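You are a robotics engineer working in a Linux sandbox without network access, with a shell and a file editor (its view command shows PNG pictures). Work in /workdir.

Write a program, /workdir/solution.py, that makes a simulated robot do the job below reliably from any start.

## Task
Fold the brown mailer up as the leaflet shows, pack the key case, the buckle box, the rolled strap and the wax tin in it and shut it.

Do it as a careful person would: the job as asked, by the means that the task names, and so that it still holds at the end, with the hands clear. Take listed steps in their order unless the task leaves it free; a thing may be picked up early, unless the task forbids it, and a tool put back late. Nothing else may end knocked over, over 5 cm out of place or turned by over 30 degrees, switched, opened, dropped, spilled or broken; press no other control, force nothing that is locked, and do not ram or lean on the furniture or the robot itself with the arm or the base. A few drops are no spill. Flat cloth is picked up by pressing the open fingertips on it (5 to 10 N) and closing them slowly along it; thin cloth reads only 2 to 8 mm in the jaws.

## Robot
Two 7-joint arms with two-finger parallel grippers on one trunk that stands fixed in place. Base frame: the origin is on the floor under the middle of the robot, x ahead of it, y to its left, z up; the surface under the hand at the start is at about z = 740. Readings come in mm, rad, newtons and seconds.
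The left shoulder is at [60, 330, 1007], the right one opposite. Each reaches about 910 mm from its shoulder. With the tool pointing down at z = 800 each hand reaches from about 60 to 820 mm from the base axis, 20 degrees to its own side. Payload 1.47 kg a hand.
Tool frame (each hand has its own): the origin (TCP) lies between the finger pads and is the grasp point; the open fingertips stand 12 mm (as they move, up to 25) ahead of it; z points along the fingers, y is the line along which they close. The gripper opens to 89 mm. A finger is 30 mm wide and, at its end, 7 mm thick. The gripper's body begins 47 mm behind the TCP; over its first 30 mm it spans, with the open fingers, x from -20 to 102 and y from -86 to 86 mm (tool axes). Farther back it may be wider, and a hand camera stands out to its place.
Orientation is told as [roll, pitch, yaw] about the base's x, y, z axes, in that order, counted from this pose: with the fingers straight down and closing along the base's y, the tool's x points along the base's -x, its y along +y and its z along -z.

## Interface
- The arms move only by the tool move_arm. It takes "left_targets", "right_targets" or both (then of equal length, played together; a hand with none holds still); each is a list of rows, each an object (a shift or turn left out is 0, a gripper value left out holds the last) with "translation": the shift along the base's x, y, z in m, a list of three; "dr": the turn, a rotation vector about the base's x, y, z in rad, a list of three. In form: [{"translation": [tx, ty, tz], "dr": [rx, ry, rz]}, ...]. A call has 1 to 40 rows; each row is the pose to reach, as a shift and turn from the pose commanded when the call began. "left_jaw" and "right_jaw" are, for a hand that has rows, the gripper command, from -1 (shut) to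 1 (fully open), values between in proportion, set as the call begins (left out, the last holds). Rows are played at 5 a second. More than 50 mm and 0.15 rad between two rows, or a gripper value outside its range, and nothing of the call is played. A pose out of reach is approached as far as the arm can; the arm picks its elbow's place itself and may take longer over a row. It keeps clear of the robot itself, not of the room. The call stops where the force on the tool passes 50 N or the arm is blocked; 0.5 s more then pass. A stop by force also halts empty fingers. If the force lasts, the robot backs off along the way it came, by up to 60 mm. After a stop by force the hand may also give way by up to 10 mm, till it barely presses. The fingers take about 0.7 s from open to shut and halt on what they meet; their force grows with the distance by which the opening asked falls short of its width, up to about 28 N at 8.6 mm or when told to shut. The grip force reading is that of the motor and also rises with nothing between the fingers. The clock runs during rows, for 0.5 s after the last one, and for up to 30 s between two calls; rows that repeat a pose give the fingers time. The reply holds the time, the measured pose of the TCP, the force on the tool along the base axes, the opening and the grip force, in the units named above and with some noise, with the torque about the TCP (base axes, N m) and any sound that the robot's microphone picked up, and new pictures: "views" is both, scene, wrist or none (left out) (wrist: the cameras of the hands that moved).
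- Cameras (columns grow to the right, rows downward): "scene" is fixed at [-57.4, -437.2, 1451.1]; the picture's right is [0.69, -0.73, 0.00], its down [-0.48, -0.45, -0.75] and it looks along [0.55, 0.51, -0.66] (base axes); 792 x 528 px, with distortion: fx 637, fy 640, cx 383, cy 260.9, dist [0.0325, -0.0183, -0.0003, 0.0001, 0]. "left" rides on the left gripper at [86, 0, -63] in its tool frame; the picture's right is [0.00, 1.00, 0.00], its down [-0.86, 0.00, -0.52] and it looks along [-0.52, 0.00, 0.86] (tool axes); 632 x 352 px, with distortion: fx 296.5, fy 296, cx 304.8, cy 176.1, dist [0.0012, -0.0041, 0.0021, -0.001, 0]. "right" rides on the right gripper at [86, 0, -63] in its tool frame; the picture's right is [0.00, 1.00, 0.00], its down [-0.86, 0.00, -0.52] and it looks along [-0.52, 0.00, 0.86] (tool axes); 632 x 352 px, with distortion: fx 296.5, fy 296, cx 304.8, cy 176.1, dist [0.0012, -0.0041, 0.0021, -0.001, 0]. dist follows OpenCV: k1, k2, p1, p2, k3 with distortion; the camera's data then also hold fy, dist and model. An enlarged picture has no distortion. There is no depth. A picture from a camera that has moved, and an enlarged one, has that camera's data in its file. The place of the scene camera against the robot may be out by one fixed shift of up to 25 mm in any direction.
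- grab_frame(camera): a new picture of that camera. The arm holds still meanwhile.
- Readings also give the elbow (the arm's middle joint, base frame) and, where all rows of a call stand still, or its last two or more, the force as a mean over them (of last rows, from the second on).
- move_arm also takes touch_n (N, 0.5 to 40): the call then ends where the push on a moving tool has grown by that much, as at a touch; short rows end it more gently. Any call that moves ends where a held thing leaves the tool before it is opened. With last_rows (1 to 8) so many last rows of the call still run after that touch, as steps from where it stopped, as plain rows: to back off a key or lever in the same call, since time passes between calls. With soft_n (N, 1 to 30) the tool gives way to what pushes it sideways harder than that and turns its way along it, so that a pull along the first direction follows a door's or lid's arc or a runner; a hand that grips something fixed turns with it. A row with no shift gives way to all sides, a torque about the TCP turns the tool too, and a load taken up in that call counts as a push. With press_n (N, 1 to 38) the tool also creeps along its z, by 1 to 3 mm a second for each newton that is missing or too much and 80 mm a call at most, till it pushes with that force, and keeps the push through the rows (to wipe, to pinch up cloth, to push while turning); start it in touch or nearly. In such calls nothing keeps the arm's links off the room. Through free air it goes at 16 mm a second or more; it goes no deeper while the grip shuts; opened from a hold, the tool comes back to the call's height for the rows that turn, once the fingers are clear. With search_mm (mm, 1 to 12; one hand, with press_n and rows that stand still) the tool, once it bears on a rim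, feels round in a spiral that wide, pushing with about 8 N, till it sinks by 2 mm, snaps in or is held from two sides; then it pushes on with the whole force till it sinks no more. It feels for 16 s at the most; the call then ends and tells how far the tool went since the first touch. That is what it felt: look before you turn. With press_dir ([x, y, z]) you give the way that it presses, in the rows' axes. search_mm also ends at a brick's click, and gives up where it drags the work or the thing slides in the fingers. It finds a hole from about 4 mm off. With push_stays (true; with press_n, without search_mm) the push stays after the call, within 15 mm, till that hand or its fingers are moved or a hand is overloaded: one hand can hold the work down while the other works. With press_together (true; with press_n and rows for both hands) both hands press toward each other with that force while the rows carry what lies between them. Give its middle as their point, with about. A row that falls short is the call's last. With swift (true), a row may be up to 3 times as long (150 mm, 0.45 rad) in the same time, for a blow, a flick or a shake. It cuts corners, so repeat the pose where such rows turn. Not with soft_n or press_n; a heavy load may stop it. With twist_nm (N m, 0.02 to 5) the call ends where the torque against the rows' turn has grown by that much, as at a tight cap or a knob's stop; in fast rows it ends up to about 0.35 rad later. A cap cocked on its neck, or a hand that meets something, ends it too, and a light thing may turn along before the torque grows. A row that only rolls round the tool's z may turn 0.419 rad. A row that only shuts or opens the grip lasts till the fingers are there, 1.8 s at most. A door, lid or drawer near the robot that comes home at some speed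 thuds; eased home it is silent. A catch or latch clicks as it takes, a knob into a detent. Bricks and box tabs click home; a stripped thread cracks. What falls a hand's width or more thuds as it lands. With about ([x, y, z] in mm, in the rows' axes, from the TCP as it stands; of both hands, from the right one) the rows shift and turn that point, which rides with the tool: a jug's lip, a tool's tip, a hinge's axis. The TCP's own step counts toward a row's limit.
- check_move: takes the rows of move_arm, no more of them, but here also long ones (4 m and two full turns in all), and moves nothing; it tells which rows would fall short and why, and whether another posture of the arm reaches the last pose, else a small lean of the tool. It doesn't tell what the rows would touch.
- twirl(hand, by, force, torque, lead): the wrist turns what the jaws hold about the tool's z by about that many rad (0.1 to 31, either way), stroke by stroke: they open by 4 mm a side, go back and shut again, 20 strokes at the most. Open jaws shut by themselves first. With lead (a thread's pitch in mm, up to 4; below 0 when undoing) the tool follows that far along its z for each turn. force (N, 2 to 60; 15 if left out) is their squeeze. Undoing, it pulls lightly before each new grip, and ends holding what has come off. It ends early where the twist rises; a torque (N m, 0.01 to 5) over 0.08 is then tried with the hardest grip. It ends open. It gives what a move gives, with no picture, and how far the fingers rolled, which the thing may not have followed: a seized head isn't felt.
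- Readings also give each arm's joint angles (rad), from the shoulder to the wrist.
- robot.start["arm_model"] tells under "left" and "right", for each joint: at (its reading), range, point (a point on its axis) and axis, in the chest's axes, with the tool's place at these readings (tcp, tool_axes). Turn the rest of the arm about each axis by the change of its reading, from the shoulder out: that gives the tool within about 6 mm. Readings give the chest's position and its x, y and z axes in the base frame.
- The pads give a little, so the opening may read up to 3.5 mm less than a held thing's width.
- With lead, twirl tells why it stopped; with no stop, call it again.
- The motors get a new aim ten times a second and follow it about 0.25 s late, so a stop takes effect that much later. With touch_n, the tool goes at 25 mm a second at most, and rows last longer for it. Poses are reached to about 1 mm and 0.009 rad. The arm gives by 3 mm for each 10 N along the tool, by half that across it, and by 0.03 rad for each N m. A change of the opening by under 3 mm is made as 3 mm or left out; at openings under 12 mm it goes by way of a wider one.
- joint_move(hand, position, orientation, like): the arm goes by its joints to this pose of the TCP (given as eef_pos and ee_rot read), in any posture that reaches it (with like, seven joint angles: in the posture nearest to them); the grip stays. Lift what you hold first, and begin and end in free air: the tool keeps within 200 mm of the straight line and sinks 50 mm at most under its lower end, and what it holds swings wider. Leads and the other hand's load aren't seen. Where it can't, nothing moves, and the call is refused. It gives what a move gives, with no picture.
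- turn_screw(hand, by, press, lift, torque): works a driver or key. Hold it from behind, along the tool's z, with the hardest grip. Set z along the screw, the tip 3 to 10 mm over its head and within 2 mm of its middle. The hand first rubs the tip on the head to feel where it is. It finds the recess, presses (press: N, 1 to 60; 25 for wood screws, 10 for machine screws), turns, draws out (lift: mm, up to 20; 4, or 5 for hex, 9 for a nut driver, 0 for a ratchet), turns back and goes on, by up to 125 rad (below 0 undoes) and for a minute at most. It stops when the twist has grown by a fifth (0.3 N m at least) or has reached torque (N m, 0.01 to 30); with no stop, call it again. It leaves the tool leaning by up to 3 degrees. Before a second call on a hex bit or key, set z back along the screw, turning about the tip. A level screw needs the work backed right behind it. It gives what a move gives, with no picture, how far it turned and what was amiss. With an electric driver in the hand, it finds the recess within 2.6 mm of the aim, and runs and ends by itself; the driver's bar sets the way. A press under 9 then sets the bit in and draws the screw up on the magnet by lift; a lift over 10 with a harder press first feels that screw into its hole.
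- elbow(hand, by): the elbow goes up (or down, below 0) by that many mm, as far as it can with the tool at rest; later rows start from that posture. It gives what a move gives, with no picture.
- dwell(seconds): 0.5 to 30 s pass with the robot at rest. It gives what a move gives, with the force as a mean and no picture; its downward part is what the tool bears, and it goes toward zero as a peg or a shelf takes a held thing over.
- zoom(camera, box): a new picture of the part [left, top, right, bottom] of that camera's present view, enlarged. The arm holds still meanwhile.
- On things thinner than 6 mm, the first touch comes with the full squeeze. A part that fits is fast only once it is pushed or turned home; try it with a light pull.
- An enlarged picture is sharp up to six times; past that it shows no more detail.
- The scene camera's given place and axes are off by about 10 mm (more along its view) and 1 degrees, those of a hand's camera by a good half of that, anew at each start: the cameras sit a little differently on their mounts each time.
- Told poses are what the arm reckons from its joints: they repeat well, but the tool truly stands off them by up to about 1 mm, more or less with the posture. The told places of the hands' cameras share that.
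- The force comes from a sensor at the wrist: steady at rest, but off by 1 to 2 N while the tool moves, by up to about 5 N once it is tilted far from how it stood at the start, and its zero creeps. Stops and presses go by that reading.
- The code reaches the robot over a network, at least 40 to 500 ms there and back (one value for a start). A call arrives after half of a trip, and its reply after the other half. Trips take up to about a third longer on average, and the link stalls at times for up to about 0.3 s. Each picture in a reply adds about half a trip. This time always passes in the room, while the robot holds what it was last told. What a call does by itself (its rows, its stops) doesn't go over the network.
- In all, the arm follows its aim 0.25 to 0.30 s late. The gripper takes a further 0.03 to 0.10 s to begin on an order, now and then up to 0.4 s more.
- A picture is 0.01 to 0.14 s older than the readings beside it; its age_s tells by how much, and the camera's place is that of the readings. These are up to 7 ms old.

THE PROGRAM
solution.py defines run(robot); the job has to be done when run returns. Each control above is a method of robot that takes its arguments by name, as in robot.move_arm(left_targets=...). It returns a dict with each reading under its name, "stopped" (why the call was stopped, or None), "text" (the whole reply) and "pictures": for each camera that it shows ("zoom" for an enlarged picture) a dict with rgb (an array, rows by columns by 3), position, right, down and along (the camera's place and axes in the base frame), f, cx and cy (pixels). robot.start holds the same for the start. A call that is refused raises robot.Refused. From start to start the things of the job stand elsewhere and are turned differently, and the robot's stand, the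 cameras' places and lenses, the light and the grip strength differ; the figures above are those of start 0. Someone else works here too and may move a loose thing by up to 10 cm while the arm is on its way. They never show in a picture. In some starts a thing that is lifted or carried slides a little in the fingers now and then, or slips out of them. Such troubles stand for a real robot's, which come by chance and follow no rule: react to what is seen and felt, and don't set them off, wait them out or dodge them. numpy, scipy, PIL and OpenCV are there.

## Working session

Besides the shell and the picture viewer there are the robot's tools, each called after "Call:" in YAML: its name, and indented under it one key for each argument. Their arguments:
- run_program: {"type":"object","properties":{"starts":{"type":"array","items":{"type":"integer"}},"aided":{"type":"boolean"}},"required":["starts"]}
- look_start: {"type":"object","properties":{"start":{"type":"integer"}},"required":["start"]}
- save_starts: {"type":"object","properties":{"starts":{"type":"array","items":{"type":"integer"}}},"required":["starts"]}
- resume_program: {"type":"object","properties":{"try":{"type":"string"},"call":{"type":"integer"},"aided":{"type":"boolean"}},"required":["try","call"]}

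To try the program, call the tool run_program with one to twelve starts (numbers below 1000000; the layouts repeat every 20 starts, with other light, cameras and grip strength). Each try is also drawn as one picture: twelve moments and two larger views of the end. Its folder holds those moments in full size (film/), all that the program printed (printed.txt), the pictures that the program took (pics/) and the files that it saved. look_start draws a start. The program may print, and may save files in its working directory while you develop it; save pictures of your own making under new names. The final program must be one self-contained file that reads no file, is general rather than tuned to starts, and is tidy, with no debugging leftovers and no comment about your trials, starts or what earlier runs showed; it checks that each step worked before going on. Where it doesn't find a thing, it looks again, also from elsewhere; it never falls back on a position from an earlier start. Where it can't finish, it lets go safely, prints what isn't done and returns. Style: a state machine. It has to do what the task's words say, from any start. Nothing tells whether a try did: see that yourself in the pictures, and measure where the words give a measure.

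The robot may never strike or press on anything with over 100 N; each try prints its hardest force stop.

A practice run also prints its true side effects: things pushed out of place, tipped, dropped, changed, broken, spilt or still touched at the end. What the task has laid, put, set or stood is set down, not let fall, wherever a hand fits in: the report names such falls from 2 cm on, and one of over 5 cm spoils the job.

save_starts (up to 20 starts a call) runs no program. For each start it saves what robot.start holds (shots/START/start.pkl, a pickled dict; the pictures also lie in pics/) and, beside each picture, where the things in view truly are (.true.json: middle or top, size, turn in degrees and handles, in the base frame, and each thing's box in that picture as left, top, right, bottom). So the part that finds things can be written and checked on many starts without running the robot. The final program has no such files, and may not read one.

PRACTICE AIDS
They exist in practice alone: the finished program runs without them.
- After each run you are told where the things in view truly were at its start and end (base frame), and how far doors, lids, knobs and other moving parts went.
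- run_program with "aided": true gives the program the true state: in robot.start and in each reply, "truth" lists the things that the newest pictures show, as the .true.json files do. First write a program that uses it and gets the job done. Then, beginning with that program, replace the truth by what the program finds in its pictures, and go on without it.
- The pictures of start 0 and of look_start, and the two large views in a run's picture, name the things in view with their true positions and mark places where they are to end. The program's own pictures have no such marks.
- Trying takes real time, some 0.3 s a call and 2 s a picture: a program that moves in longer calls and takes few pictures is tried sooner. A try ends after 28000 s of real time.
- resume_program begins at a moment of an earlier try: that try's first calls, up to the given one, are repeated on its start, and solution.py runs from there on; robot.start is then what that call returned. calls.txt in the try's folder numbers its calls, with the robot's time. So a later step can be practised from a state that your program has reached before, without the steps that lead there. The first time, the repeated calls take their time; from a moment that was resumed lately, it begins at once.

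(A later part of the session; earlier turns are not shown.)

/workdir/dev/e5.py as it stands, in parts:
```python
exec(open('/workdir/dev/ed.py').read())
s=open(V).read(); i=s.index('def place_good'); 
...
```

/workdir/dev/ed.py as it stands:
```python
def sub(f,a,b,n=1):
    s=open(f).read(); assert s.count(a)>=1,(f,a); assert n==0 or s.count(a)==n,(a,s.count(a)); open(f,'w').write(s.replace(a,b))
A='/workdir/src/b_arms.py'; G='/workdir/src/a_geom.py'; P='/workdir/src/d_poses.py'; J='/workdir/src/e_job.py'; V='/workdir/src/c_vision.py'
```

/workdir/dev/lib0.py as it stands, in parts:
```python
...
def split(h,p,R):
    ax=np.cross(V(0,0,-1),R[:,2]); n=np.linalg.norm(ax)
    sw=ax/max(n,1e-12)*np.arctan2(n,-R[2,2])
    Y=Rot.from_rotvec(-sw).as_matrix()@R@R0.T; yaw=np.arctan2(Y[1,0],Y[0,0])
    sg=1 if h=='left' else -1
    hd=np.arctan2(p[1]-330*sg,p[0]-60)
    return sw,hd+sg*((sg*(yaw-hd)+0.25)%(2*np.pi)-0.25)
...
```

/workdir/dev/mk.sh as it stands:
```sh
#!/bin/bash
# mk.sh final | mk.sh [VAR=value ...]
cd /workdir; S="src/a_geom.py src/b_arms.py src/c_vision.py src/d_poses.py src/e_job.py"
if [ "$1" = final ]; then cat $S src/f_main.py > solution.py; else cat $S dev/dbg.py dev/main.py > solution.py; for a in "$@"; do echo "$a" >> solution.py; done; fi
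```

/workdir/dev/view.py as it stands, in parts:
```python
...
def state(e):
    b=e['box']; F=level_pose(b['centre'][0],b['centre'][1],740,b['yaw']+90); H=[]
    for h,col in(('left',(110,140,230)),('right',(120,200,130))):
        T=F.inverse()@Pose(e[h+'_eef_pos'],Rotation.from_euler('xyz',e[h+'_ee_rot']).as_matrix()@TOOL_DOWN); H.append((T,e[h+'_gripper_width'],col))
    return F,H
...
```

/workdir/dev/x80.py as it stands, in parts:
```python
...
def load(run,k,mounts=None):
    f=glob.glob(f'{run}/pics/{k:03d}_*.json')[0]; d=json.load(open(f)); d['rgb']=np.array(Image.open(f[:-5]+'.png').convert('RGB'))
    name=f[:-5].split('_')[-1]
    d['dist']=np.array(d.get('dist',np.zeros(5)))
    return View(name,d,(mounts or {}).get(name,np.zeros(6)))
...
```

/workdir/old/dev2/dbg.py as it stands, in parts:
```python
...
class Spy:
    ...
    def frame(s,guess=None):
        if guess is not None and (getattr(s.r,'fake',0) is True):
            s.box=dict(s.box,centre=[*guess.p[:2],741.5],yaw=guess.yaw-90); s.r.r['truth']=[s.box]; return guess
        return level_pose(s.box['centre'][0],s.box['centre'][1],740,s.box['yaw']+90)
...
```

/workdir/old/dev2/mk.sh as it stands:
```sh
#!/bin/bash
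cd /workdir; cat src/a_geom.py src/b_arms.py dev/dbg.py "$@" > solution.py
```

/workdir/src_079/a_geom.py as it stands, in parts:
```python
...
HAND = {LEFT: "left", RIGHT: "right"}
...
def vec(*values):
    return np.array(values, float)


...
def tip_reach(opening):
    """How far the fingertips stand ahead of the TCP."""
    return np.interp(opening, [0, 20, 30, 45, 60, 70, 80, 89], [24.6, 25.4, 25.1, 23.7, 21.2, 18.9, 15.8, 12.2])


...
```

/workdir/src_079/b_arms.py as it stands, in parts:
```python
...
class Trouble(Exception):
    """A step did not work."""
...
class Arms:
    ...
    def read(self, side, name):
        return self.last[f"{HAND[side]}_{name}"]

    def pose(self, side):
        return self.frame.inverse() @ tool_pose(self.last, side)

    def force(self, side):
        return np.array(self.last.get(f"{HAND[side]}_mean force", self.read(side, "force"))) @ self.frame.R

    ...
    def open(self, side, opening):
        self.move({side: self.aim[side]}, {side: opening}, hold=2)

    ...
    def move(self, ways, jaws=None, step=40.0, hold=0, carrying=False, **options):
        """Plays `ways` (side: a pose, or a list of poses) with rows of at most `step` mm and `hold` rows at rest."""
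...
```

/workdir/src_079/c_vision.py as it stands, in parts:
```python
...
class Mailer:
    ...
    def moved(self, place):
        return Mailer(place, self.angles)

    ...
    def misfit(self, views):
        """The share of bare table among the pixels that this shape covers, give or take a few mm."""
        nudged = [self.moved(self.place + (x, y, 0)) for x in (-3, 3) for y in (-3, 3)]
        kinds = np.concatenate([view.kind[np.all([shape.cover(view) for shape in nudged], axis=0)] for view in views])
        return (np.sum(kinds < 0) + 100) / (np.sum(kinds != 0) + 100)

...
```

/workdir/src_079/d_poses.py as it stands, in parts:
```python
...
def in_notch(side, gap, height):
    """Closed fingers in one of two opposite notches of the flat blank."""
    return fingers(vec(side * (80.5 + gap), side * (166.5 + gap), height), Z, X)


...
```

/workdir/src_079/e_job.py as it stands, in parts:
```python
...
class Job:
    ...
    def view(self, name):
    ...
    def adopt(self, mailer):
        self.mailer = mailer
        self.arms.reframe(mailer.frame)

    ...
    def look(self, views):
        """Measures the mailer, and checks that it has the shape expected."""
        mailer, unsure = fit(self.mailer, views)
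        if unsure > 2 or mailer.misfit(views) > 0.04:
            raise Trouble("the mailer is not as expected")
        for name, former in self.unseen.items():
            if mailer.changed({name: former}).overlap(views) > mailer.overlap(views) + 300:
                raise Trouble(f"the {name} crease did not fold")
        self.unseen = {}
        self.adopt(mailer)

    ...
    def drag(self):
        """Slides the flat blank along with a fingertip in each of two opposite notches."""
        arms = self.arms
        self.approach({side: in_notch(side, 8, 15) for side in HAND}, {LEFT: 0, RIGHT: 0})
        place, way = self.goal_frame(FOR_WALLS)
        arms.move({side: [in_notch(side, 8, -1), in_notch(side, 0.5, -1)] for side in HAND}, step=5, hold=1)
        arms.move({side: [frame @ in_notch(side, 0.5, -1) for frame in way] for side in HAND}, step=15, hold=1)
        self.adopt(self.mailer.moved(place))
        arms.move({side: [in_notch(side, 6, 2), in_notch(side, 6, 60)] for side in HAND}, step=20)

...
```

View /workdir/pics/v.png

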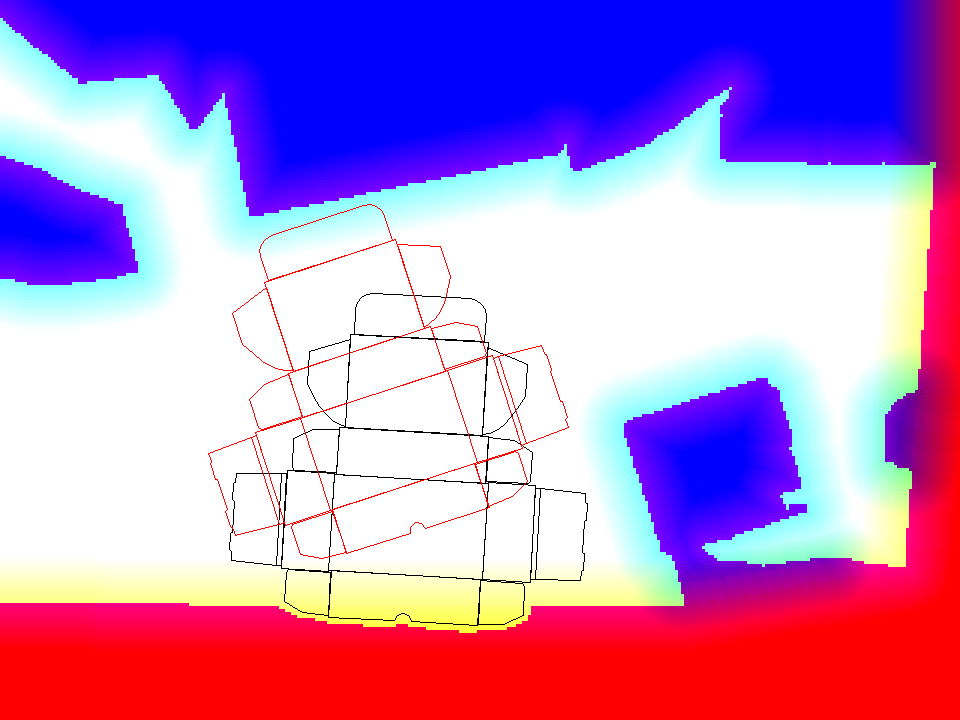

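```bash
cd /workdir && cat dev/main.py dev/dbg.py dev/lg.py dev/res.py; dev/mk.sh "STOP='raise the back wall'"
```

```text
GUIDE=False; RESUME=None; STOP=None; GIVEUP=3
class Quit(Exception): pass
class DevJob(Job):
    def __init__(s,robot):
        Job.__init__(s,robot); robot.job=s; s.looks=[]; s.snaps=[]; s.troubles=0; s.shot=[]
    def snap(s):
        P=lambda p:(p.p.tolist(),p.R.tolist())
        return dict(n=s.robot.n,tag=s.robot.tag,mounts={k:v.tolist() for k,v in s.mounts.items()},mailer=s.mailer and (s.mailer.place.tolist(),{k:float(v) for k,v in s.mailer.angles.items()}),unseen={k:float(v) for k,v in s.unseen.items()},
            places=[s.places[id(k)].tolist() if id(k) in s.places else None for k in (FOR_WALLS,FOR_SIDES,FOR_LID)],goods={k:P(v) for k,v in s.goods.items()},packed=sorted(s.packed),checked=sorted(s.checked),board=list(map(float,s.look_at)),clicks=s.arms.clicks)
    def restore(s,d):
        s.mounts={k:np.array(v) for k,v in d['mounts'].items()}; s.adopt(Mailer(*d['mailer'])); s.unseen=d['unseen']; s.places={id(k):np.array(v) for k,v in zip((FOR_WALLS,FOR_SIDES,FOR_LID),d['places']) if v}
        s.goods={k:Pose(v[0],np.array(v[1])) for k,v in d['goods'].items()}; s.packed=set(d['packed']); s.checked=set(d['checked']); s.look_at=np.array(d['board']); s.arms.clicks=d.get('clicks',2*sum(s.mailer.angles[k+' inner']>85 for k in HAND.values()))
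        s.room=Room.__new__(Room); s.room.clear,s.room.inland,s.room.free=[cv2.resize(np.array(a,np.float32),TableMap.SHAPE[::-1]) for a in d['room']]
    def save(s):
        s.robot.dump(); pickle.dump(dict(looks=s.looks,snaps=s.snaps,room=s.room and (s.room.clear,s.room.inland,s.room.free*1.0)),open('looks.pkl','wb'))
    def wrap(s,name,f):
        def g():
            s.robot.tag=name; s.snaps.append(s.snap()); s.save(); trace(f'== {name} at call {s.robot.n} t{s.robot.t:.0f}')
            if name==STOP or s.troubles>=GIVEUP: raise Quit()
            try: f()
            except (Trouble,s.robot.Refused) as e: s.troubles+=1; trace('!! ',repr(e)); print(f'[{s.robot.n}] ',end=''); raise
        return g
    def states(s): return {k:(s.wrap(k,f),met) for k,(f,met) in Job.states(s).items()}
    def recover(s): s.wrap('recover',lambda:Job.recover(s))()
    def view(s,name):
        v=Job.view(s,name); v.n=s.robot.n; s.shot.append((s.robot.n,name)); s.lastviews=(getattr(s,'lastviews',[])+[v])[-2:]
        s.looks.append(dict(kind='view',n=s.robot.n,name=name,tag=s.robot.tag,things=dict(s.robot.things),held=s.held,mount=v.mount,tool=(tool_pose(s.arms.last,RIGHT).p,tool_pose(s.arms.last,RIGHT).R)))
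        return v
    def judged(s,f,kind,views=None):
        r=s.robot; before=s.mailer; unseen=dict(s.unseen); s.shot=[(v.n,v.name) for v in views or []]; t=time.process_time(); err=None
        try: f()
        except Trouble as e: err=e
        dt=time.process_time()-t; m=s.mailer
        s.looks.append(dict(kind=kind,shots=list(s.shot),tag=r.tag,before=before and (before.place,before.angles),unseen=unseen,after=m and (m.place,m.angles),truth=r.box and (r.place(),dict(r.ang)),mounts=dict(s.mounts),err=str(err)))
        if m is not None:
            msg=f'   {kind} {m.place} misfit {m.misfit(views or s.lastviews):.3f} {dt:.1f}s'
            if r.box:
                d=m.place-r.place(); bad={abbr(k):(round(v),round(r.ang[k])) for k,v in m.angles.items() if abs(v-r.ang.get(k,v))>4}
                msg+=f' err {d} {bad or ""}'
                if GUIDE and (err or np.abs(d[:2]).max()>2.5 or abs(d[2])>1.2):
                    msg+=f' GUIDED {err}'; print(r.n,r.tag,msg); s.adopt(Mailer(r.place(),{**m.angles,**r.ang})); s.unseen={}; err=None
            trace(msg)
        if err: raise err
    def look(s,views): s.judged(lambda:Job.look(s,views),'look',views)
    def measure(s): s.judged(lambda:Job.measure(s),'measure')
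    def survey(s): s.judged(lambda:Job.survey(s),'survey')
    def goal_frame(s,st):
        r=Job.goal_frame(s,st); trace('   goal',r[0]); return r
_fg=fit_good
def fit_good(good,views,guess,*a):
    p,sh=_fg(good,views,guess,*a); name=[k for k,g in GOODS.items() if g.colour is good.colour][0]; t=SPY.things.get(name)
    if a and a[0] in((4,0,4,0),(8,8,0,4)) or a and a[0]==(4,4,0,4) and views[0].camera.p[2]<1050: trace(f'   good {name} {p.p} {p.yaw:.1f} share {sh:.2f} moved {p.p-guess.p}',*(['err',p(Z*good.rims[-1][0]/2)-t['centre'],'%.1f'%((p.yaw-t['yaw']+90)%180-90)] if t else []))
    return p,sh
def run(robot):
    global SPY
    robot=SPY=Spy(robot,RESUME['n'] if RESUME else 0); job=DevJob(robot)
    if RESUME: job.restore(RESUME)
    try: job.run()
    except Quit: pass
    finally:
        job.save(); print('end',robot.tag,'call',robot.n,'t',round(robot.t),'shorts',robot.shorts)

# ---- development aids
import pickle, time, traceback
np.set_printoptions(precision=1, suppress=True, linewidth=200)
def trace(*a):
    with open('trace.txt','a') as f: print(*a,file=f)
def tname(n):
    n=n.replace('brown mailer ','')
    if n in('front wall','back wall'): return n.split()[0]
    if 'tuck' in n: return 'tuck'
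    return n.replace(' lid wing',' wing').replace(' outer wall',' outer').replace(' wall top',' top').replace(' inner wall',' inner')
def abbr(k): return ''.join(w[0] for w in k.split()).upper() if ' ' in k else k
class Spy:
    """wraps the robot, logs every call"""
    def __init__(s,robot,n=0):
        s.r=robot; s.start=robot.start; s.Refused=robot.Refused; s.log=[]; s.ang={}; s.box=None; s.things={}; s.n=n; s.tag=''; s.line=(0,); s.job=None; s.t=0; s.shorts=[]
        s.note(robot.start,'start')
    def dump(s): pickle.dump(s.log,open('log.pkl','wb'))
    def note(s,r,what):
        old=dict(s.things)
        for t in r.get('truth',[]):
            if t['name']=='brown mailer': s.box=t
            elif 'now' in t: s.ang[tname(t['name'])]=t['now']
            else: s.things[t['name']]=t
        for k,t in s.things.items():
            if k in old and 'centre' in t and np.abs(np.subtract(t['centre'],old[k]['centre'])).max()>3 and not(s.job and s.job.held==k): trace('   MOVED',k,old[k]['centre'],'->',t['centre'],t.get('yaw'),t.get('tilt'))
        if 'left_eef_pos' not in r: return
        s.t=r['t']; j=s.job
        e={k:v for k,v in r.items() if k not in('pictures','truth','arm_model')}; e.update(ang=dict(s.ang),box=s.box,things=dict(s.things),n=s.n,tag=s.tag,what=what,belief=(j.mailer.place,j.mailer.angles) if j and j.mailer else None)
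        s.log.append(e)
        if s.n%25==0: s.dump()
        M=j.arms.frame.R if j else np.eye(3)
        f=lambda h:' '.join('%.0f'%v for v in np.array(r.get(h+'_mean force',r[h+'_force']))@M)
        prev=s.log[-2]['ang'] if len(s.log)>1 else {}
        ch=' '.join(f"{abbr(k)}={v:.0f}" for k,v in s.ang.items() if abs(v-prev.get(k,0))>1.5)
        bx=f"({s.box['centre'][0]:.0f},{s.box['centre'][1]:.0f},{s.box['centre'][2]-741.5:.0f}) {s.box['yaw']+90:.0f}/{s.box['tilt']}" if s.box else ''
        ex=[l for l in r['text'].split('\n') if any(k in l for k in('out of reach','sound','heard','click','thud'))]
        if any('out of reach' in e for e in ex): s.shorts.append((s.n,s.tag))
        line=(ch,bx,[np.round(np.array(r[h+'_force'])/3).tolist()+[round(r[h+'_gripper_width']/2)] for h in('left','right')]); same=line[1:]==s.line[1:] and not ch; s.line=line
        if not same or ex or r.get('stopped'):
            trace(f"{s.n} t{r['t']:.0f} L[{f('left')}]w{r['left_gripper_width']:.0f} R[{f('right')}]w{r['right_gripper_width']:.0f} {bx} {ch}",*(['STOP',r['stopped'][:90]] if r.get('stopped') else []),*[e.replace('out of reach, approached as far as the arm can','SHORT')[:170] for e in ex])
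    def place(s): return vec(s.box['centre'][0],s.box['centre'][1],(s.box['yaw']+270)%360-180)
    def __getattr__(s,name):
        f=getattr(s.r,name)
        def g(**k):
            s.n+=1
            r=f(**k)
            if name!='check_move': s.note(r,name)
            return r
        return g
# lg.py RUN a b : print log entries in the true box frame
import sys,pickle,glob
exec(open('/workdir/dev/view.py').read().split("if __name__")[0])
run=sorted(glob.glob('/workdir/runs/%s*'%sys.argv[1]))[-1]; log={e['n']:e for e in pickle.load(open(run+'/log.pkl','rb'))}
for n in range(int(sys.argv[2]),int(sys.argv[3])+1):
    if n not in log: continue
    e=log[n]; F,H=state(e)
    print(n,e['what'],'t%.1f'%e['t'],np.array(e['box']['centre']),e['box']['yaw']+90,*[f"{h} tip{T(vec(0,0,tip_reach(w)))} w{w:.1f} f{np.array(e[k+'_force'])@F.R}" for h,k,(T,w,c) in zip('LR',('left','right'),H)],e.get('stopped') or '')
# res.py RUN 'state name' [k-th] -> prints call number, appends RESUME to solution.py
import sys,pickle,glob,cv2,numpy as np
run=sorted(glob.glob('/workdir/runs/%s*'%sys.argv[1]))[-1]; D=pickle.load(open(run+'/looks.pkl','rb'))
d=[s for s in D['snaps'] if sys.argv[2] in s['tag']][int(sys.argv[3]) if len(sys.argv)>3 else 0]
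d['room']=[np.round(cv2.resize(a,(80,60),interpolation=cv2.INTER_AREA)).astype(int).tolist() for a in D['room']]
open('/workdir/solution.py','a').write('RESUME=%r\n'%d); print(run.split('/')[-1],'call',d['n'],d['tag'])
```

Call:
run_program:
  starts: [135]
  aided: true

```text
start 135: the program ran to its end; ended at 67 s after 38 calls; force stops 0; side effects: none; picture: runs/081_start135/film.png
truly, at the start (base frame, mm): brown mailer middle [317.0, 176.0, 741.0], turned -93.0 degrees; key case middle [453.0, -264.0, 758.0], turned -162.0 degrees; brown mailer inside top [321.0, 176.0, 743.0], turned -93.0 degrees; buckle box middle [427.0, -176.0, 759.0], turned -162.0 degrees; rolled strap middle [335.0, -205.0, 759.0], turned -162.0 degrees; wax tin middle [357.0, -294.0, 758.0], turned -162.0 degrees; brown mailer right lid wing middle [501.0, 50.0, 741.0], turned to 0.0 degrees (shut 90.0, open 0.0); brown mailer right back ear middle [403.0, 42.0, 741.0], turned to 0.0 degrees (shut 90.0, open 0.0); brown mailer lid middle [506.0, 165.0, 741.0], turned to -0.0 degrees (shut 90.0, open 0.0); brown mailer back wall middle [413.0, 171.0, 741.0], turned to -0.0 degrees (shut 90.0, open 0.0); brown mailer right outer wall middle [309.0, 41.0, 741.0], turned to 0.0 degrees (shut 90.0, open 0.0); brown mailer tuck flap middle [596.0, 160.0, 741.0], turned to -0.0 degrees (shut 90.0, open 0.0); brown mailer right wall top middle [307.0, 7.0, 741.0], turned to 0.0 degrees (shut 90.0, open 0.0); brown mailer right inner wall middle [305.0, -28.0, 741.0], turned to 0.0 degrees (shut 90.0, open 0.0); brown mailer left lid wing middle [514.0, 280.0, 741.0], turned to 0.0 degrees (shut 90.0, open 0.0); brown mailer left back ear middle [419.0, 299.0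, 741.0], turned to 0.0 degrees (shut 90.0, open 0.0)
truly, at the end (base frame, mm): brown mailer middle [375.0, 187.0, 742.0], turned -79.0 degrees; brown mailer inside top [379.0, 187.0, 743.0], turned -79.0 degrees; buckle box middle [427.0, -176.0, 759.0], turned -162.0 degrees; rolled strap middle [335.0, -205.0, 759.0], turned -162.0 degrees; wax tin middle [357.0, -294.0, 758.0], turned -162.0 degrees; brown mailer right wall top middle [408.0, 20.0, 742.0], turned to -0.1 degrees (shut 90.0, open 0.0); brown mailer right inner wall middle [415.0, -14.0, 742.0], turned to 0.1 degrees (shut 90.0, open 0.0); brown mailer right outer wall middle [401.0, 54.0, 742.0], turned to -0.0 degrees (shut 90.0, open 0.0); brown mailer left back ear middle [443.0, 331.0, 742.0], turned to 0.0 degrees (shut 90.0, open 0.0); brown mailer left lid wing middle [540.0, 337.0, 742.0], turned to 0.0 degrees (shut 90.0, open 0.0); brown mailer right front ear middle [308.0, 42.0, 742.0], turned to 0.0 degrees (shut 90.0, open 0.0); brown mailer right back ear middle [492.0, 79.0, 742.0], turned to 0.0 degrees (shut 90.0, open 0.0); brown mailer left wall top middle [342.0, 353.0, 742.0], turned to -0.0 degrees (shut 90.0, open 0.0); brown mailer left inner wall middle [336.0, 387.0, 742.0], turned to -0.0 degrees (shut 90.0, open 0.0); brown mailer left outer wall middle [349.0, 319.0, 742.0], turned to 0.0 degrees (shut 90.0, open 0.0); brown mailer back wall middle [469.0, 205.0, 742.0], turned to -0.0 degrees (shut 90.0, open 0.0)
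truly, parts that move: brown mailer right lid wing turns from 90 (shut) to 0 (open) degrees: 0 at the start, 0 to 0 on the way, 0 at the end; brown mailer right back ear turns from 90 (shut) to 0 (open) degrees: 0 at the start, 0 to 0 on the way, 0 at the end; brown mailer lid turns from 90 (shut) to 0 (open) degrees: -0 at the start, -0 to -0 on the way, -0 at the end; brown mailer back wall turns from 90 (shut) to 0 (open) degrees: -0 at the start, -0 to -0 on the way, -0 at the end; brown mailer right outer wall turns from 90 (shut) to 0 (open) degrees: 0 at the start, 0 to 0 on the way, -0 at the end; brown mailer tuck flap turns from 90 (shut) to 0 (open) degrees: -0 at the start, -0 to -0 on the way, -0 at the end; brown mailer right wall top turns from 90 (shut) to 0 (open) degrees: 0 at the start, -0.1 to 0 on the way, -0.1 at the end; brown mailer right inner wall turns from 90 (shut) to 0 (open) degrees: 0 at the start, 0 to 0.1 on the way, 0.1 at the end
end raise the back wall call 38 t 67 shorts []
```

```bash
cd /workdir && cat runs/081_start135/trace.txt; python3 dev/lg.py 081 28 38; python3 - <<'EOF'
import pickle
L=pickle.load(open('/workdir/runs/081_start135/log.pkl','rb'))
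for e in L[-5:]: print(e['n'],e['text'][:900],'\n')
EOF
```

```text
0 t0 L[0 0 0]w89 R[0 0 0]w89 (317,176,-0) -3/0 
== survey the table at call 0 t0
   survey [317.  174.6  -3.3] misfit 0.001 4.8s err [-0.  -1.4 -0.3] 
== place the blank at call 23 t41
   look [316.7 174.8  -3.3] misfit 0.001 0.2s err [-0.3 -1.2 -0.3] 
32 t56 L[-0 0 0]w0 R[-0 -0 0]w0 (317,176,-0) -3/0 
   look [316.6 175.   -3.3] misfit 0.001 0.3s err [-0.4 -1.  -0.3] 
   goal [432. 203.  18.]
36 t61 L[-0 0 0]w0 R[-0 -0 0]w0 (317,175,0) -3/0 
37 t65 L[-0 -0 -0]w0 R[-2 -1 4]w0 (375,187,0) 11/0 
38 t67 L[-0 0 0]w0 R[0 0 0]w0 (375,187,0) 11/0 
== raise the back wall at call 38 t67
28 dwell t48.5 [317. 176. 741.] -3.0 L tip[-13.4 181.9 295.3] w88.7 f[0.4 0.1 0.2] R tip[ -14.7 -184.7  295.9] w88.7 f[-0.1  0.1 -0.1] 
30 joint_move t51.5 [317. 176. 741.] -3.0 L tip[-28.8 269.2 157. ] w88.7 f[-0.   0.2  0.2] R tip[ -14.6 -184.7  295.9] w88.7 f[0.2 0.5 0.2] 
31 joint_move t54.0 [317. 176. 741.] -3.0 L tip[-28.5 268.9 157.5] w88.7 f[ 0.1 -0.1  0.2] R tip[ -31.8 -271.   157.7] w88.7 f[ 0.3  0.1 -0.3] 
32 move_arm t55.7 [317. 176. 741.] -3.0 L tip[ 89.2 172.4 105.8] w0.0 f[-0.   0.4  0.2] R tip[ -89.5 -174.5  105.7] w0.0 f[-0.3 -0.   0.2] 
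35 move_arm t57.5 [317. 176. 741.] -3.0 L tip[ 88.5 172.8  16.1] w0.0 f[-0.5 -0.1  0.4] R tip[ -89.6 -174.6   15. ] w0.0 f[-0.   0.4  0.4] 
36 move_arm t60.6 [317. 175. 742.] -3.0 L tip[ 82.1 166.3  -0.2] w0.0 f[-0.   0.2  0.1] R tip[ -82.2 -166.    -1. ] w0.0 f[-0.3 -0.1  0.3] 
37 move_arm t65.4 [375. 187. 742.] 11.0 L tip[119.  180.5   0.1] w0.0 f[-0.1 -0.1 -0.2] R tip[  -1.4 -171.4    0.1] w0.0 f[-1.7 -0.4  4. ] 
38 move_arm t66.8 [375. 187. 742.] 11.0 L tip[124.  186.2  61.4] w0.0 f[-0.2  0.2  0.2] R tip[  -6.1 -176.7   60.1] w0.0 f[0.1 0.4 0.2] 
32 t: 55.7
left_eef_pos: [415.0, 343.4, 870.4]
left_ee_rot: [-0.003, 0.002, 3.08]
left_force: [0.0, 0.4, 0.2]
left_moment: [-0.07, 0.0, -0.01]
left_gripper_width: 0.0
left_finger_force: 17.4
left_joint angles: [-0.054, -0.239, 0.017, 2.595, 0.002, 0.784, -0.098]
left_elbow: [41.2, 328.0, 1304.1]
right_eef_pos: [218.4, 6.4, 870.3]
right_ee_rot: [0.0, 0.002, 3.084]
right_force: [-0.3, 0.0, 0.2]
right_moment: [0.0, -0.05, 0.0]
right_gripper_width: 0.0
right_finger_force: 17.7
right_joint angles: [1.045, -0.182, 0.086, 2.538, 0.019, 0.785, 1.173]
right_elbow: [55.0, -329.1, 1305.1]
left joints allow a turn about the tool's z of: [3.142, -3.316]
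right joints allow a turn about the tool's z of: [1.92, -4.363]
chest position: [0.0, 0.2, 1007.1]
chest axes: [[1.0, -0.0001, 0.0], [0.0001, 1.0, 0.0], [0.0, 0.0, 1.0]] 

35 t: 57.5
left_eef_pos: [414.4, 343.9, 780.7]
left_ee_rot: [-0.003, 0.0, 3.082]
left_force: [-0.5, -0.1, 0.4]
left_moment: [0.01, -0.07, -0.01]
left_gripper_width: 0.0
left_finger_force: 17.8
left_joint angles: [-0.056, 0.014, 0.017, 2.665, -0.007, 0.463, -0.091]
left_elbow: [115.9, 332.0, 1298.9]
right_eef_pos: [218.4, 6.4, 779.6]
right_ee_rot: [0.004, 0.0, 3.084]
right_force: [0.0, 0.4, 0.4]
right_moment: [-0.06, 0.0, 0.0]
right_gripper_width: 0.0
right_finger_force: 17.4
right_joint angles: [1.026, 0.065, 0.103, 2.602, -0.016, 0.476, 1.201]
right_elbow: [91.9, -265.7, 1296.1]
left joints allow a turn about the tool's z of: [2.967, -3.142]
right joints allow a turn about the tool's z of: [1.745, -4.189]
chest position: [0.0, 0.2, 1007.1]
chest axes: [[1.0, 0.0, 0.0], [0.0, 1.0, 0.0], [0.0, 0.0, 1.0]] 

36 t: 60.6
left_eef_pos: [407.6, 336.7, 764.4]
left_ee_rot: [-0.003, 0.002, 3.082]
left_force: [0.0, 0.2, 0.1]
left_moment: [-0.04, 0.01, 0.0]
left_gripper_width: 0.0
left_finger_force: 18.3
left_joint angles: [-0.045, 0.051, 0.026, 2.695, -0.012, 0.394, -0.07]
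left_elbow: [127.2, 332.0, 1297.0]
right_eef_pos: [226.2, 13.5, 763.6]
right_ee_rot: [0.0, 0.0, 3.084]
right_force: [-0.3, -0.1, 0.3]
right_moment: [-0.01, -0.03, -0.01]
right_gripper_width: 0.0
right_finger_force: 17.9
right_joint angles: [1.019, 0.141, 0.096, 2.573, -0.035, 0.429, 1.203]
right_elbow: [104.0, -248.0, 1290.0]
left joints allow a turn about the tool's z of: [2.967, -3.142]
right joints allow a turn about the tool's z of: [1.92, -5.061]
chest position: [0.0, 0.2, 1007.1]
chest axes: [[1.0, 0.0, 0.0], [0.0, 1.0, 0.0], [0.0, 0.0, 1.0]] 

37 t: 65.4
left_eef_pos: [457.4, 386.9, 764.7]
left_ee_rot: [0.0, 0.0, -2.835]
left_force: [-0.1, -0.1, -0.2]
left_moment: [0.01, -0.02, 0.0]
left_gripper_width: 0.0
left_finger_force: 17.4
left_joint angles: [-0.086, 0.187, -0.052, 2.501, 0.023, 0.454, 0.148]
left_elbow: [165.1, 342.0, 1285.0]
right_eef_pos: [406.3, 18.5, 764.7]
right_ee_rot: [0.0, 0.002, -2.829]
right_force: [-1.6, -0.7, 4.0]
right_moment: [-0.03, 0.07, 0.0]
right_gripper_width: 0.0
right_finger_force: 15.7
right_joint angles: [0.766, 0.403, 0.021, 2.161, -0.016, 0.576, 0.487]
right_elbow: [176.9, -216.1, 1255.9]
left joints allow a turn about the tool's z of: [4.014, -3.665]
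right joints allow a turn about the tool's z of: [3.316, -4.189]
chest position: [-0.1, 0.2, 1007.1]
chest axes: [[1.0, 0.0, 0.0001], [0.0, 1.0, 0.0], [-0.0001, 0.0, 1.0]] 

38 t: 66.8
left_eef_pos: [461.2, 393.4, 826.0]
left_ee_rot: [0.0, 0.002, -2.836]
left_force: [-0.2, 0.2, 0.2]
left_moment: [-0.04, -0.04, 0.0]
left_gripper_width: 0.0
left_finger_force: 17.9
left_joint angles: [-0.093, 0.028, -0.065, 2.463, 0.003, 0.649, 0.147]
left_elbow: [120.0, 338.8, 1297.9]
right_eef_pos: [402.6, 12.3, 824.7]
right_ee_rot: [-0.002, 0.005, -2.829]
right_force: [0.0, 0.4, 0.2]
right_moment: [-0.06, 0.01, -0.01]
right_gripper_width: 0.0
right_finger_force: 17.9
right_joint angles: [0.757, 0.25, 0.028, 2.173, -0.012, 0.714, 0.482]
right_elbow: [148.1, -244.0, 1277.9]
left joints allow a turn about the tool's z of: [3.142, -2.793]
right joints allow a turn about the tool's z of: [3.316, -3.665]
chest position: [0.0, 0.2, 1007.1]
chest axes: [[1.0, 0.0, 0.0], [0.0, 1.0, 0.0], [0.0, 0.0, 1.0]] 
```

```bash
cd /workdir && cat > dev/x81.py <<'EOF'
import sys,pickle,glob,os
exec(open('/workdir/dev/view.py').read().split("if __name__")[0])
for run in sorted(glob.glob('/workdir/runs/0[5-9]*')):
    if not os.path.exists(run+'/log.pkl'): continue
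    try: L=pickle.load(open(run+'/log.pkl','rb'))
    except Exception: continue
    E=[e for e in L if e['tag']=='place the blank' and e['what']=='move_arm' and e['box']]
    if len(E)<5: continue
    s=run.split('/')[-1]
    for e in E[-3:-1]:
        F,H=state(e)
        s+=' | '+str(np.array(e['box']['centre'][:2]).astype(int))+' %d '%(e['box']['yaw']+90)+' '.join(f"{T(vec(0,0,tip_reach(w)))} fz{e[k+'_force'][2]:.0f}" for k,(T,w,c) in zip(('left','right'),H))
    print(s,len(E))
EOF
python3 dev/x81.py | tail -50
```

```text
056_start24 | [400 254] 2 [ 80.9 167.   -0.2] fz0 [ -81.7 -167.     1.1] fz0 | [423 186] 18 [ 80.3 166.2   0.5] fz0 [ -79.7 -169.6    1.5] fz0 6
056_start31 | [424 232] -17 [ 82.1 166.1  -0.3] fz0 [ -82.  -165.6    0.4] fz-0 | [472 205] 18 [ 80.2 166.7   0. ] fz-0 [ -81.  -167.8    0.7] fz0 6
056_start35 | [317 176] -3 [ 83.  166.    0.5] fz0 [ -81.6 -165.9    0.5] fz1 | [396 192] 16 [115.  171.1   0.4] fz0 [ -35.2 -169.4    2.4] fz7 6
056_start39 | [550 254] 6 [ 80.  167.1   0.4] fz0 [ -82.  -167.     1.2] fz4 | [474 205] 19 [ 80.7 166.3   0.8] fz0 [ -86.4 -165.2    1.2] fz3 6
057_start21 | [551 246] -38 [ 80.7 166.7  -0.2] fz1 [ -84.2 -167.5    0.2] fz2 | [472 203] 17 [ 78.7 169.5  -0.2] fz4 [ -78.9 -166.1    0.3] fz3 6
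057_start24 | [400 254] 2 [ 82.4 167.   -0.4] fz2 [ -82.2 -166.4   -0.1] fz1 | [424 183] 19 [ 81.2 165.9  -0.5] fz3 [ -82.4 -167.3   -0.1] fz0 6
057_start35 | [317 176] -3 [ 83.2 167.    0.2] fz3 [ -82.8 -166.9   -0.2] fz3 | [431 203] 18 [ 83.4 167.2   0.3] fz4 [ -79.4 -167.6   -0.4] fz4 6
057_start39 | [550 254] 6 [ 80.5 167.5   0. ] fz2 [ -81.2 -167.9    1.2] fz7 | [474 205] 19 [ 81.  166.2  -0.1] fz4 [ -84.5 -165.2    1.4] fz7 6
058_start42 | [426 134] 19 [ 79.6 167.4  -0.4] fz2 [ -80.  -167.1   -0.3] fz4 | [440 205] 18 [ 80.3 167.   -0.3] fz3 [ -81.4 -166.3   -0.4] fz4 5
058_start43 | [439 241] 14 [ 80.  168.2   0.4] fz4 [ -80.5 -167.3    0. ] fz3 | [440 207] 18 [ 80.8 165.6   0.4] fz5 [ -81.2 -169.2   -0.1] fz3 5
058_start45 | [414 307] -41 [ 79.5 167.9   0. ] fz2 [ -81.  -167.5    0.1] fz2 | [425 206] 18 [ 79.2 166.7   0. ] fz4 [ -79.6 -168.4    0.1] fz3 6
058_start46 | [449 151] -7 [ 79.7 168.2  -0.8] fz0 [ -80.4 -167.    -0.2] fz3 | [471 205] 18 [ 81.7 167.7  -0.6] fz-0 [ -81.3 -166.5   -0.3] fz3 5
058_start50 | [382 216] -4 [ 80.5 167.3  -0.2] fz2 [ -80.7 -168.    -0.3] fz3 | [414 193] 16 [ 80.4 166.   -0.1] fz3 [ -80.7 -169.6   -0.4] fz4 5
058_start59 | [550 255] 6 [ 80.2 167.2  -0.2] fz0 [ -80.7 -166.6   -0.4] fz2 | [472 205] 18 [ 79.8 166.9  -0.3] fz-0 [ -80.6 -166.7    0. ] fz3 5
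062_start60 | [453 189] 18 [ 80.6 167.9  -0.1] fz-0 [ -81.9 -167.     0.6] fz3 | [441 204] 18 [ 80.6 168.6  -0.2] fz-0 [ -81.4 -166.4    0.7] fz3 5
062_start61 | [551 246] -38 [ 82.3 166.9  -0.2] fz3 [ -81.2 -167.6   -1.1] fz0 | [472 205] 17 [ 79.7 168.2  -0.2] fz3 [ -81.2 -166.6   -0.8] fz0 6
062_start64 | [400 254] 2 [ 82.1 167.2  -0.3] fz2 [ -81.8 -167.4   -0.4] fz-0 | [424 183] 19 [ 81.3 165.3  -0.4] fz3 [ -81.9 -167.7   -0.3] fz1 5
062_start67 | [381 316] 14 [ 82.2 167.9   0.2] fz4 [ -82.  -167.    -0.4] fz4 | [438 206] 18 [ 82.2 166.4   0.4] fz6 [ -79.6 -169.1   -0.3] fz3 6
062_start68 | [403 235] -25 [ 81.2 166.8  -0.3] fz-0 [ -80.2 -167.1   -0.7] fz0 | [440 205] 18 [ 81.  166.2  -0.2] fz0 [ -81.2 -167.5   -1.1] fz0 6
062_start69 | [350 283] 32 [ 80.1 166.9   0.2] fz0 [ -80.6 -168.1   -0.1] fz3 | [428 211] 25 [ 85.8 166.    0.2] fz2 [ -80.5 -165.6    0. ] fz3 6
062_start72 | [392 213] -18 [ 79.9 169.8  -0.2] fz2 [ -81.6 -165.2    0.8] fz5 | [440 203] 18 [ 81.6 168.8  -0.2] fz3 [ -79.9 -165.5    0.8] fz7 5
062_start73 | [380 258] -8 [ 82.2 166.2   0. ] fz3 [ -82.1 -167.3    0.1] fz3 | [413 209] 20 [ 80.7 166.2  -0.1] fz3 [ -79.9 -168.7    0. ] fz3 5
062_start74 | [410 285] 30 [ 80.9 167.4  -0.2] fz0 [ -81.1 -166.4   -0.1] fz3 | [440 209] 18 [ 81.3 166.2  -0.3] fz0 [ -81.  -167.3   -0.1] fz3 6
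062_start75 | [317 176] -3 [ 82.9 166.    0. ] fz3 [ -82.  -166.3   -0.3] fz4 | [432 204] 18 [ 80.6 167.8   0.2] fz4 [ -80.4 -166.    -0.2] fz3 5
062_start76 | [445 118] -21 [ 80.  167.4   0. ] fz-0 [ -81.2 -167.     0. ] fz3 | [440 204] 18 [ 81.3 167.7   0.1] fz-0 [ -81.  -165.8    0.1] fz3 6
062_start77 | [434 246] -37 [ 79.3 167.6  -0.3] fz-0 [ -79.4 -167.    -0.4] fz3 | [417 226] 18 [ 79.4 170.2  -0.5] fz3 [ -80.1 -166.    -0.4] fz5 6
069_start81 | [551 246] -38 [ 80.8 167.7  -0.4] fz-0 [ -82.1 -166.2    0. ] fz2 | [470 204] 17 [ 80.1 168.4  -0.4] fz0 [ -79.3 -166.8    0. ] fz4 6
069_start82 | [426 134] 20 [ 81.9 166.5   0.1] fz2 [ -83.1 -166.6    0. ] fz4 | [440 204] 18 [ 81.  167.9   0.3] fz3 [ -80.8 -166.2    0.1] fz3 5
069_start83 | [439 241] 14 [ 79.6 168.1  -0.3] fz2 [ -81.5 -168.    -0.3] fz3 | [440 206] 18 [ 80.7 166.   -0.1] fz4 [ -81.4 -168.3   -0.4] fz3 5
069_start85 | [415 307] -41 [ 81.2 167.4  -0.1] fz2 [ -80.6 -168.1   -0.8] fz0 | [431 192] 17 [ 79.8 166.   -0.1] fz3 [ -81.3 -168.3   -0.1] fz-0 6
069_start86 | [449 151] -7 [ 80.3 166.8   0. ] fz2 [ -80.8 -167.9   -0.2] fz4 | [473 203] 18 [ 80.7 169.6  -0.1] fz3 [ -81.1 -165.1   -0.1] fz4 5
069_start87 | [381 316] 14 [ 81.5 167.4   0. ] fz0 [ -82.2 -166.6   -0.5] fz4 | [439 205] 18 [ 81.3 166.5   0. ] fz0 [ -80.1 -166.8   -0.3] fz3 6
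069_start89 | [350 283] 32 [ 79.2 168.   -0.3] fz-0 [ -80.1 -167.4    0.2] fz3 | [428 208] 26 [ 84.4 166.5  -0.2] fz0 [ -80.8 -165.7   -0.1] fz3 6
069_start90 | [382 216] -4 [ 80.2 167.4  -0.4] fz0 [ -80.2 -167.3   -0.1] fz3 | [414 191] 16 [ 79.9 166.9  -0.3] fz0 [ -80.7 -168.3   -0.1] fz3 5
069_start98 | [332 289] -1 [ 81.6 166.6  -0.1] fz0 [ -82.2 -166.1    0.1] fz4 | [438 204] 18 [ 83.1 167.    0.1] fz0 [ -78.8 -166.6   -0.2] fz3 6
069_start99 | [549 254] 6 [ 80.4 167.1  -0.2] fz0 [ -79.9 -167.2   -0.2] fz0 | [473 205] 18 [ 79.7 166.5  -0.2] fz0 [ -84.  -166.7   -0.1] fz0 5
072_start100 | [453 189] 18 [ 81.7 167.2  -0.3] fz0 [ -81.2 -166.6   -0.5] fz3 | [441 204] 18 [ 81.1 169.2   0. ] fz0 [ -81.2 -166.3   -0.5] fz3 5
072_start102 | [426 134] 19 [ 80.9 167.9  -0.5] fz2 [ -79.8 -167.1   -0.3] fz3 | [441 204] 18 [ 80.6 167.9  -0.5] fz3 [ -81.9 -165.4   -0.5] fz3 5
072_start103 | [439 241] 14 [ 80.5 168.2  -0.2] fz3 [ -80.9 -167.3   -0.5] fz-0 | [440 205] 18 [ 81.4 166.5  -0.1] fz4 [ -81.6 -167.     0. ] fz0 5
072_start104 | [400 254] 2 [ 82.4 167.3  -0.6] fz2 [ -81.5 -166.3    0.3] fz4 | [422 188] 19 [ 80.4 167.   -0.5] fz3 [ -79.7 -167.2    0.2] fz3 5
072_start105 | [415 307] -41 [ 79.7 167.2  -0.3] fz0 [ -81.2 -168.3   -0.3] fz2 | [428 204] 18 [ 78.8 167.   -0.1] fz-0 [ -80.1 -169.1    0.1] fz4 6
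072_start107 | [381 316] 14 [ 81.8 166.3   0.1] fz0 [ -83.3 -166.7   -0.1] fz1 | [439 205] 18 [ 81.4 166.7   0. ] fz-0 [ -80.4 -167.5   -0.2] fz-0 6
072_start108 | [403 235] -25 [ 82.1 166.9  -0.1] fz0 [ -80.5 -167.4   -1. ] fz-0 | [440 206] 18 [ 80.7 166.2  -0.1] fz-0 [ -81.6 -168.4   -1.1] fz-0 5
072_start109 | [350 283] 33 [ 82.  167.3   0. ] fz-0 [ -82.2 -165.2   -0.8] fz0 | [427 226] 23 [ 85.2 166.3   0. ] fz0 [ -82.4 -165.    -0.8] fz2 6
072_start111 | [425 232] -17 [ 83.6 166.8  -0.3] fz2 [ -82.4 -165.8   -0.3] fz3 | [471 205] 18 [ 81.6 165.9  -0.2] fz3 [ -81.3 -168.4   -0.2] fz3 5
072_start114 | [410 285] 30 [ 80.8 166.6  -0.2] fz3 [ -82.3 -168.6   -0.4] fz3 | [440 207] 18 [ 81.6 166.6  -0.3] fz3 [ -80.3 -167.3   -0.2] fz2 6
072_start116 | [445 118] -21 [ 79.6 167.9   0.1] fz2 [ -80.1 -167.     0.3] fz3 | [440 204] 18 [ 80.9 167.6  -0.1] fz3 [ -80.5 -166.3    0.3] fz7 6
072_start117 | [435 246] -37 [ 79.3 167.9  -0.6] fz-0 [ -80.7 -167.     0.1] fz4 | [418 234] 18 [ 81.6 167.7  -0.5] fz-0 [ -81.4 -166.4   -0.1] fz7 6
081_start135 | [317 175] -3 [ 82.1 166.3  -0.2] fz0 [ -82.2 -166.    -1. ] fz0 | [375 187] 11 [119.  180.5   0.1] fz-0 [  -1.4 -171.4    0.1] fz4 5
```

```bash
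cd /workdir && python3 - <<'EOF'
import pickle,glob,os,numpy as np
R=[]
for run in sorted(glob.glob('/workdir/runs/0[67]*')):
    if not os.path.exists(run+'/looks.pkl'): continue
    D=pickle.load(open(run+'/looks.pkl','rb'))
    for l in D['looks']:
        if l['kind']=='look' and l['before'] and l['err']=='None':
            d=np.array(l['after'][0])-np.array(l['before'][0]); R.append((np.hypot(*d[:2]),d[2],l['tag'],run[-12:]))
R.sort(reverse=True); print(len(R))
for r in R[:25]: print('%.1f %.1f %s %s'%r)
EOF
python3 - <<'EOF'
exec(open('/workdir/dev/ed.py').read())
sub(J,'''        arms.move({side: [in_notch(side, 8, -1), in_notch(side, 0.5, -1)] for side in HAND}, step=5, hold=1)
        arms.move({side: [frame @ in_notch(side, 0.5, -1) for frame in way] for side in HAND}, step=15, hold=1)
''','''        arms.move({side: in_notch(side, 8, 4) for side in HAND}, step=5, hold=3)
        free, pushing = {side: arms.force(side) for side in HAND}, {}
        arms.move({side: in_notch(side, 8, -3.5) for side in HAND}, step=2, hold=3)
        for side in HAND:  # each finger brushes the table where it felt it, or it would ride up onto the card
            felt = (arms.force(side) - free[side])[2] > 2
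            pushing[side] = in_notch(side, 0.5, (arms.pose(side).p - in_notch(side, 8, 1.3).p)[2] if felt else 0)
        arms.move({side: [pose + side * vec(7.5, 7.5, 0), pose] for side, pose in pushing.items()}, step=5, hold=1)
        arms.move({side: [frame @ pose for frame in way] for side, pose in pushing.items()}, step=15, hold=1)
''')
EOF
```

```text
1132
10.1 3.7 place it for the sides /062_start72
8.6 3.0 place it for the sides /069_start98
8.0 3.1 place it for the sides /069_start82
7.7 2.9 place it for the sides /062_start61
7.6 3.1 place it for the sides /069_start87
7.4 2.9 place it for the sides /069_start99
7.2 2.7 place it for the sides 072_start105
7.2 2.9 place it for the sides /062_start77
7.2 2.9 place it for the sides 072_start116
7.2 0.8 fold the tuck 072_start100
7.1 2.5 place it for the sides /069_start81
6.9 2.5 place it for the sides /069_start90
6.9 2.5 place it for the sides /062_start74
6.9 2.5 place it for the sides /069_start85
6.8 2.7 place it for the sides /062_start73
6.7 0.2 pack the key case 075_start105
6.6 2.5 place it for the sides 072_start103
6.6 2.6 place it for the sides /062_start67
6.5 2.5 place it for the sides 072_start117
6.5 2.6 place it for the sides /062_start64
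6.4 2.6 place it for the sides /069_start86
6.4 2.5 place it for the sides /062_start60
6.2 2.4 place it for the sides 072_start114
6.2 2.2 place it for the sides /062_start69
6.2 2.3 place it for the sides 072_start111
```

```bash
cd /workdir && python3 - <<'EOF'
exec(open('/workdir/dev/ed.py').read())
s=open('/workdir/src/e_job.py').read()
a=s.index("        arms.move({side: in_notch(side, 8, 4) for side in HAND}"); b=s.index("        self.adopt(self.mailer.moved(place))\n        arms.move({side: [in_notch(side, 6, 2)")
s=s[:a]+'''        arms.move({side: in_notch(side, 8, 5) for side in HAND}, hold=2)
        pushing = {}
        for side in HAND:  # each finger must brush the table, or it would ride up onto the card
            arms.move({side: in_notch(side, 8, -6)}, step=1, touch_n=4)
            level = (arms.pose(side).p - in_notch(side, 8, 0).p)[2]
            pushing[side] = in_notch(side, 0.5, level - 0.8 if arms.last["stopped"] else 0)
        arms.move(pushing, step=4, hold=1)
        arms.move({side: [frame @ pose for frame in way] for side, pose in pushing.items()}, step=15, hold=1)
'''+s[b:]
open('/workdir/src/e_job.py','w').write(s)
sub(J,'''        if unsure > 2 or mailer.misfit(views) > 0.04:
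            raise Trouble("the mailer is not as expected")''','''        if unsure > 2 or mailer.misfit(views) > 0.04 or np.linalg.norm(mailer.frame.p - self.mailer.frame.p) > 20:
            raise Trouble("the mailer is not as expected")''')
sub(J,'checks that it has the shape expected','checks that it has the place and shape expected')
EOF
dev/mk.sh "STOP='raise the back wall'"; diff src_079/e_job.py src/e_job.py
```

```text
107c107
<         """Measures the mailer, and checks that it has the shape expected."""
---
>         """Measures the mailer, and checks that it has the place and shape expected."""
109c109
<         if unsure > 2 or mailer.misfit(views) > 0.04:
---
>         if unsure > 2 or mailer.misfit(views) > 0.04 or np.linalg.norm(mailer.frame.p - self.mailer.frame.p) > 20:
210,211c210,217
<         arms.move({side: [in_notch(side, 8, -1), in_notch(side, 0.5, -1)] for side in HAND}, step=5, hold=1)
<         arms.move({side: [frame @ in_notch(side, 0.5, -1) for frame in way] for side in HAND}, step=15, hold=1)
---
>         arms.move({side: in_notch(side, 8, 5) for side in HAND}, hold=2)
>         pushing = {}
>         for side in HAND:  # each finger must brush the table, or it would ride up onto the card
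>             arms.move({side: in_notch(side, 8, -6)}, step=1, touch_n=4)
>             level = (arms.pose(side).p - in_notch(side, 8, 0).p)[2]
>             pushing[side] = in_notch(side, 0.5, level - 0.8 if arms.last["stopped"] else 0)
>         arms.move(pushing, step=4, hold=1)
>         arms.move({side: [frame @ pose for frame in way] for side, pose in pushing.items()}, step=15, hold=1)
```

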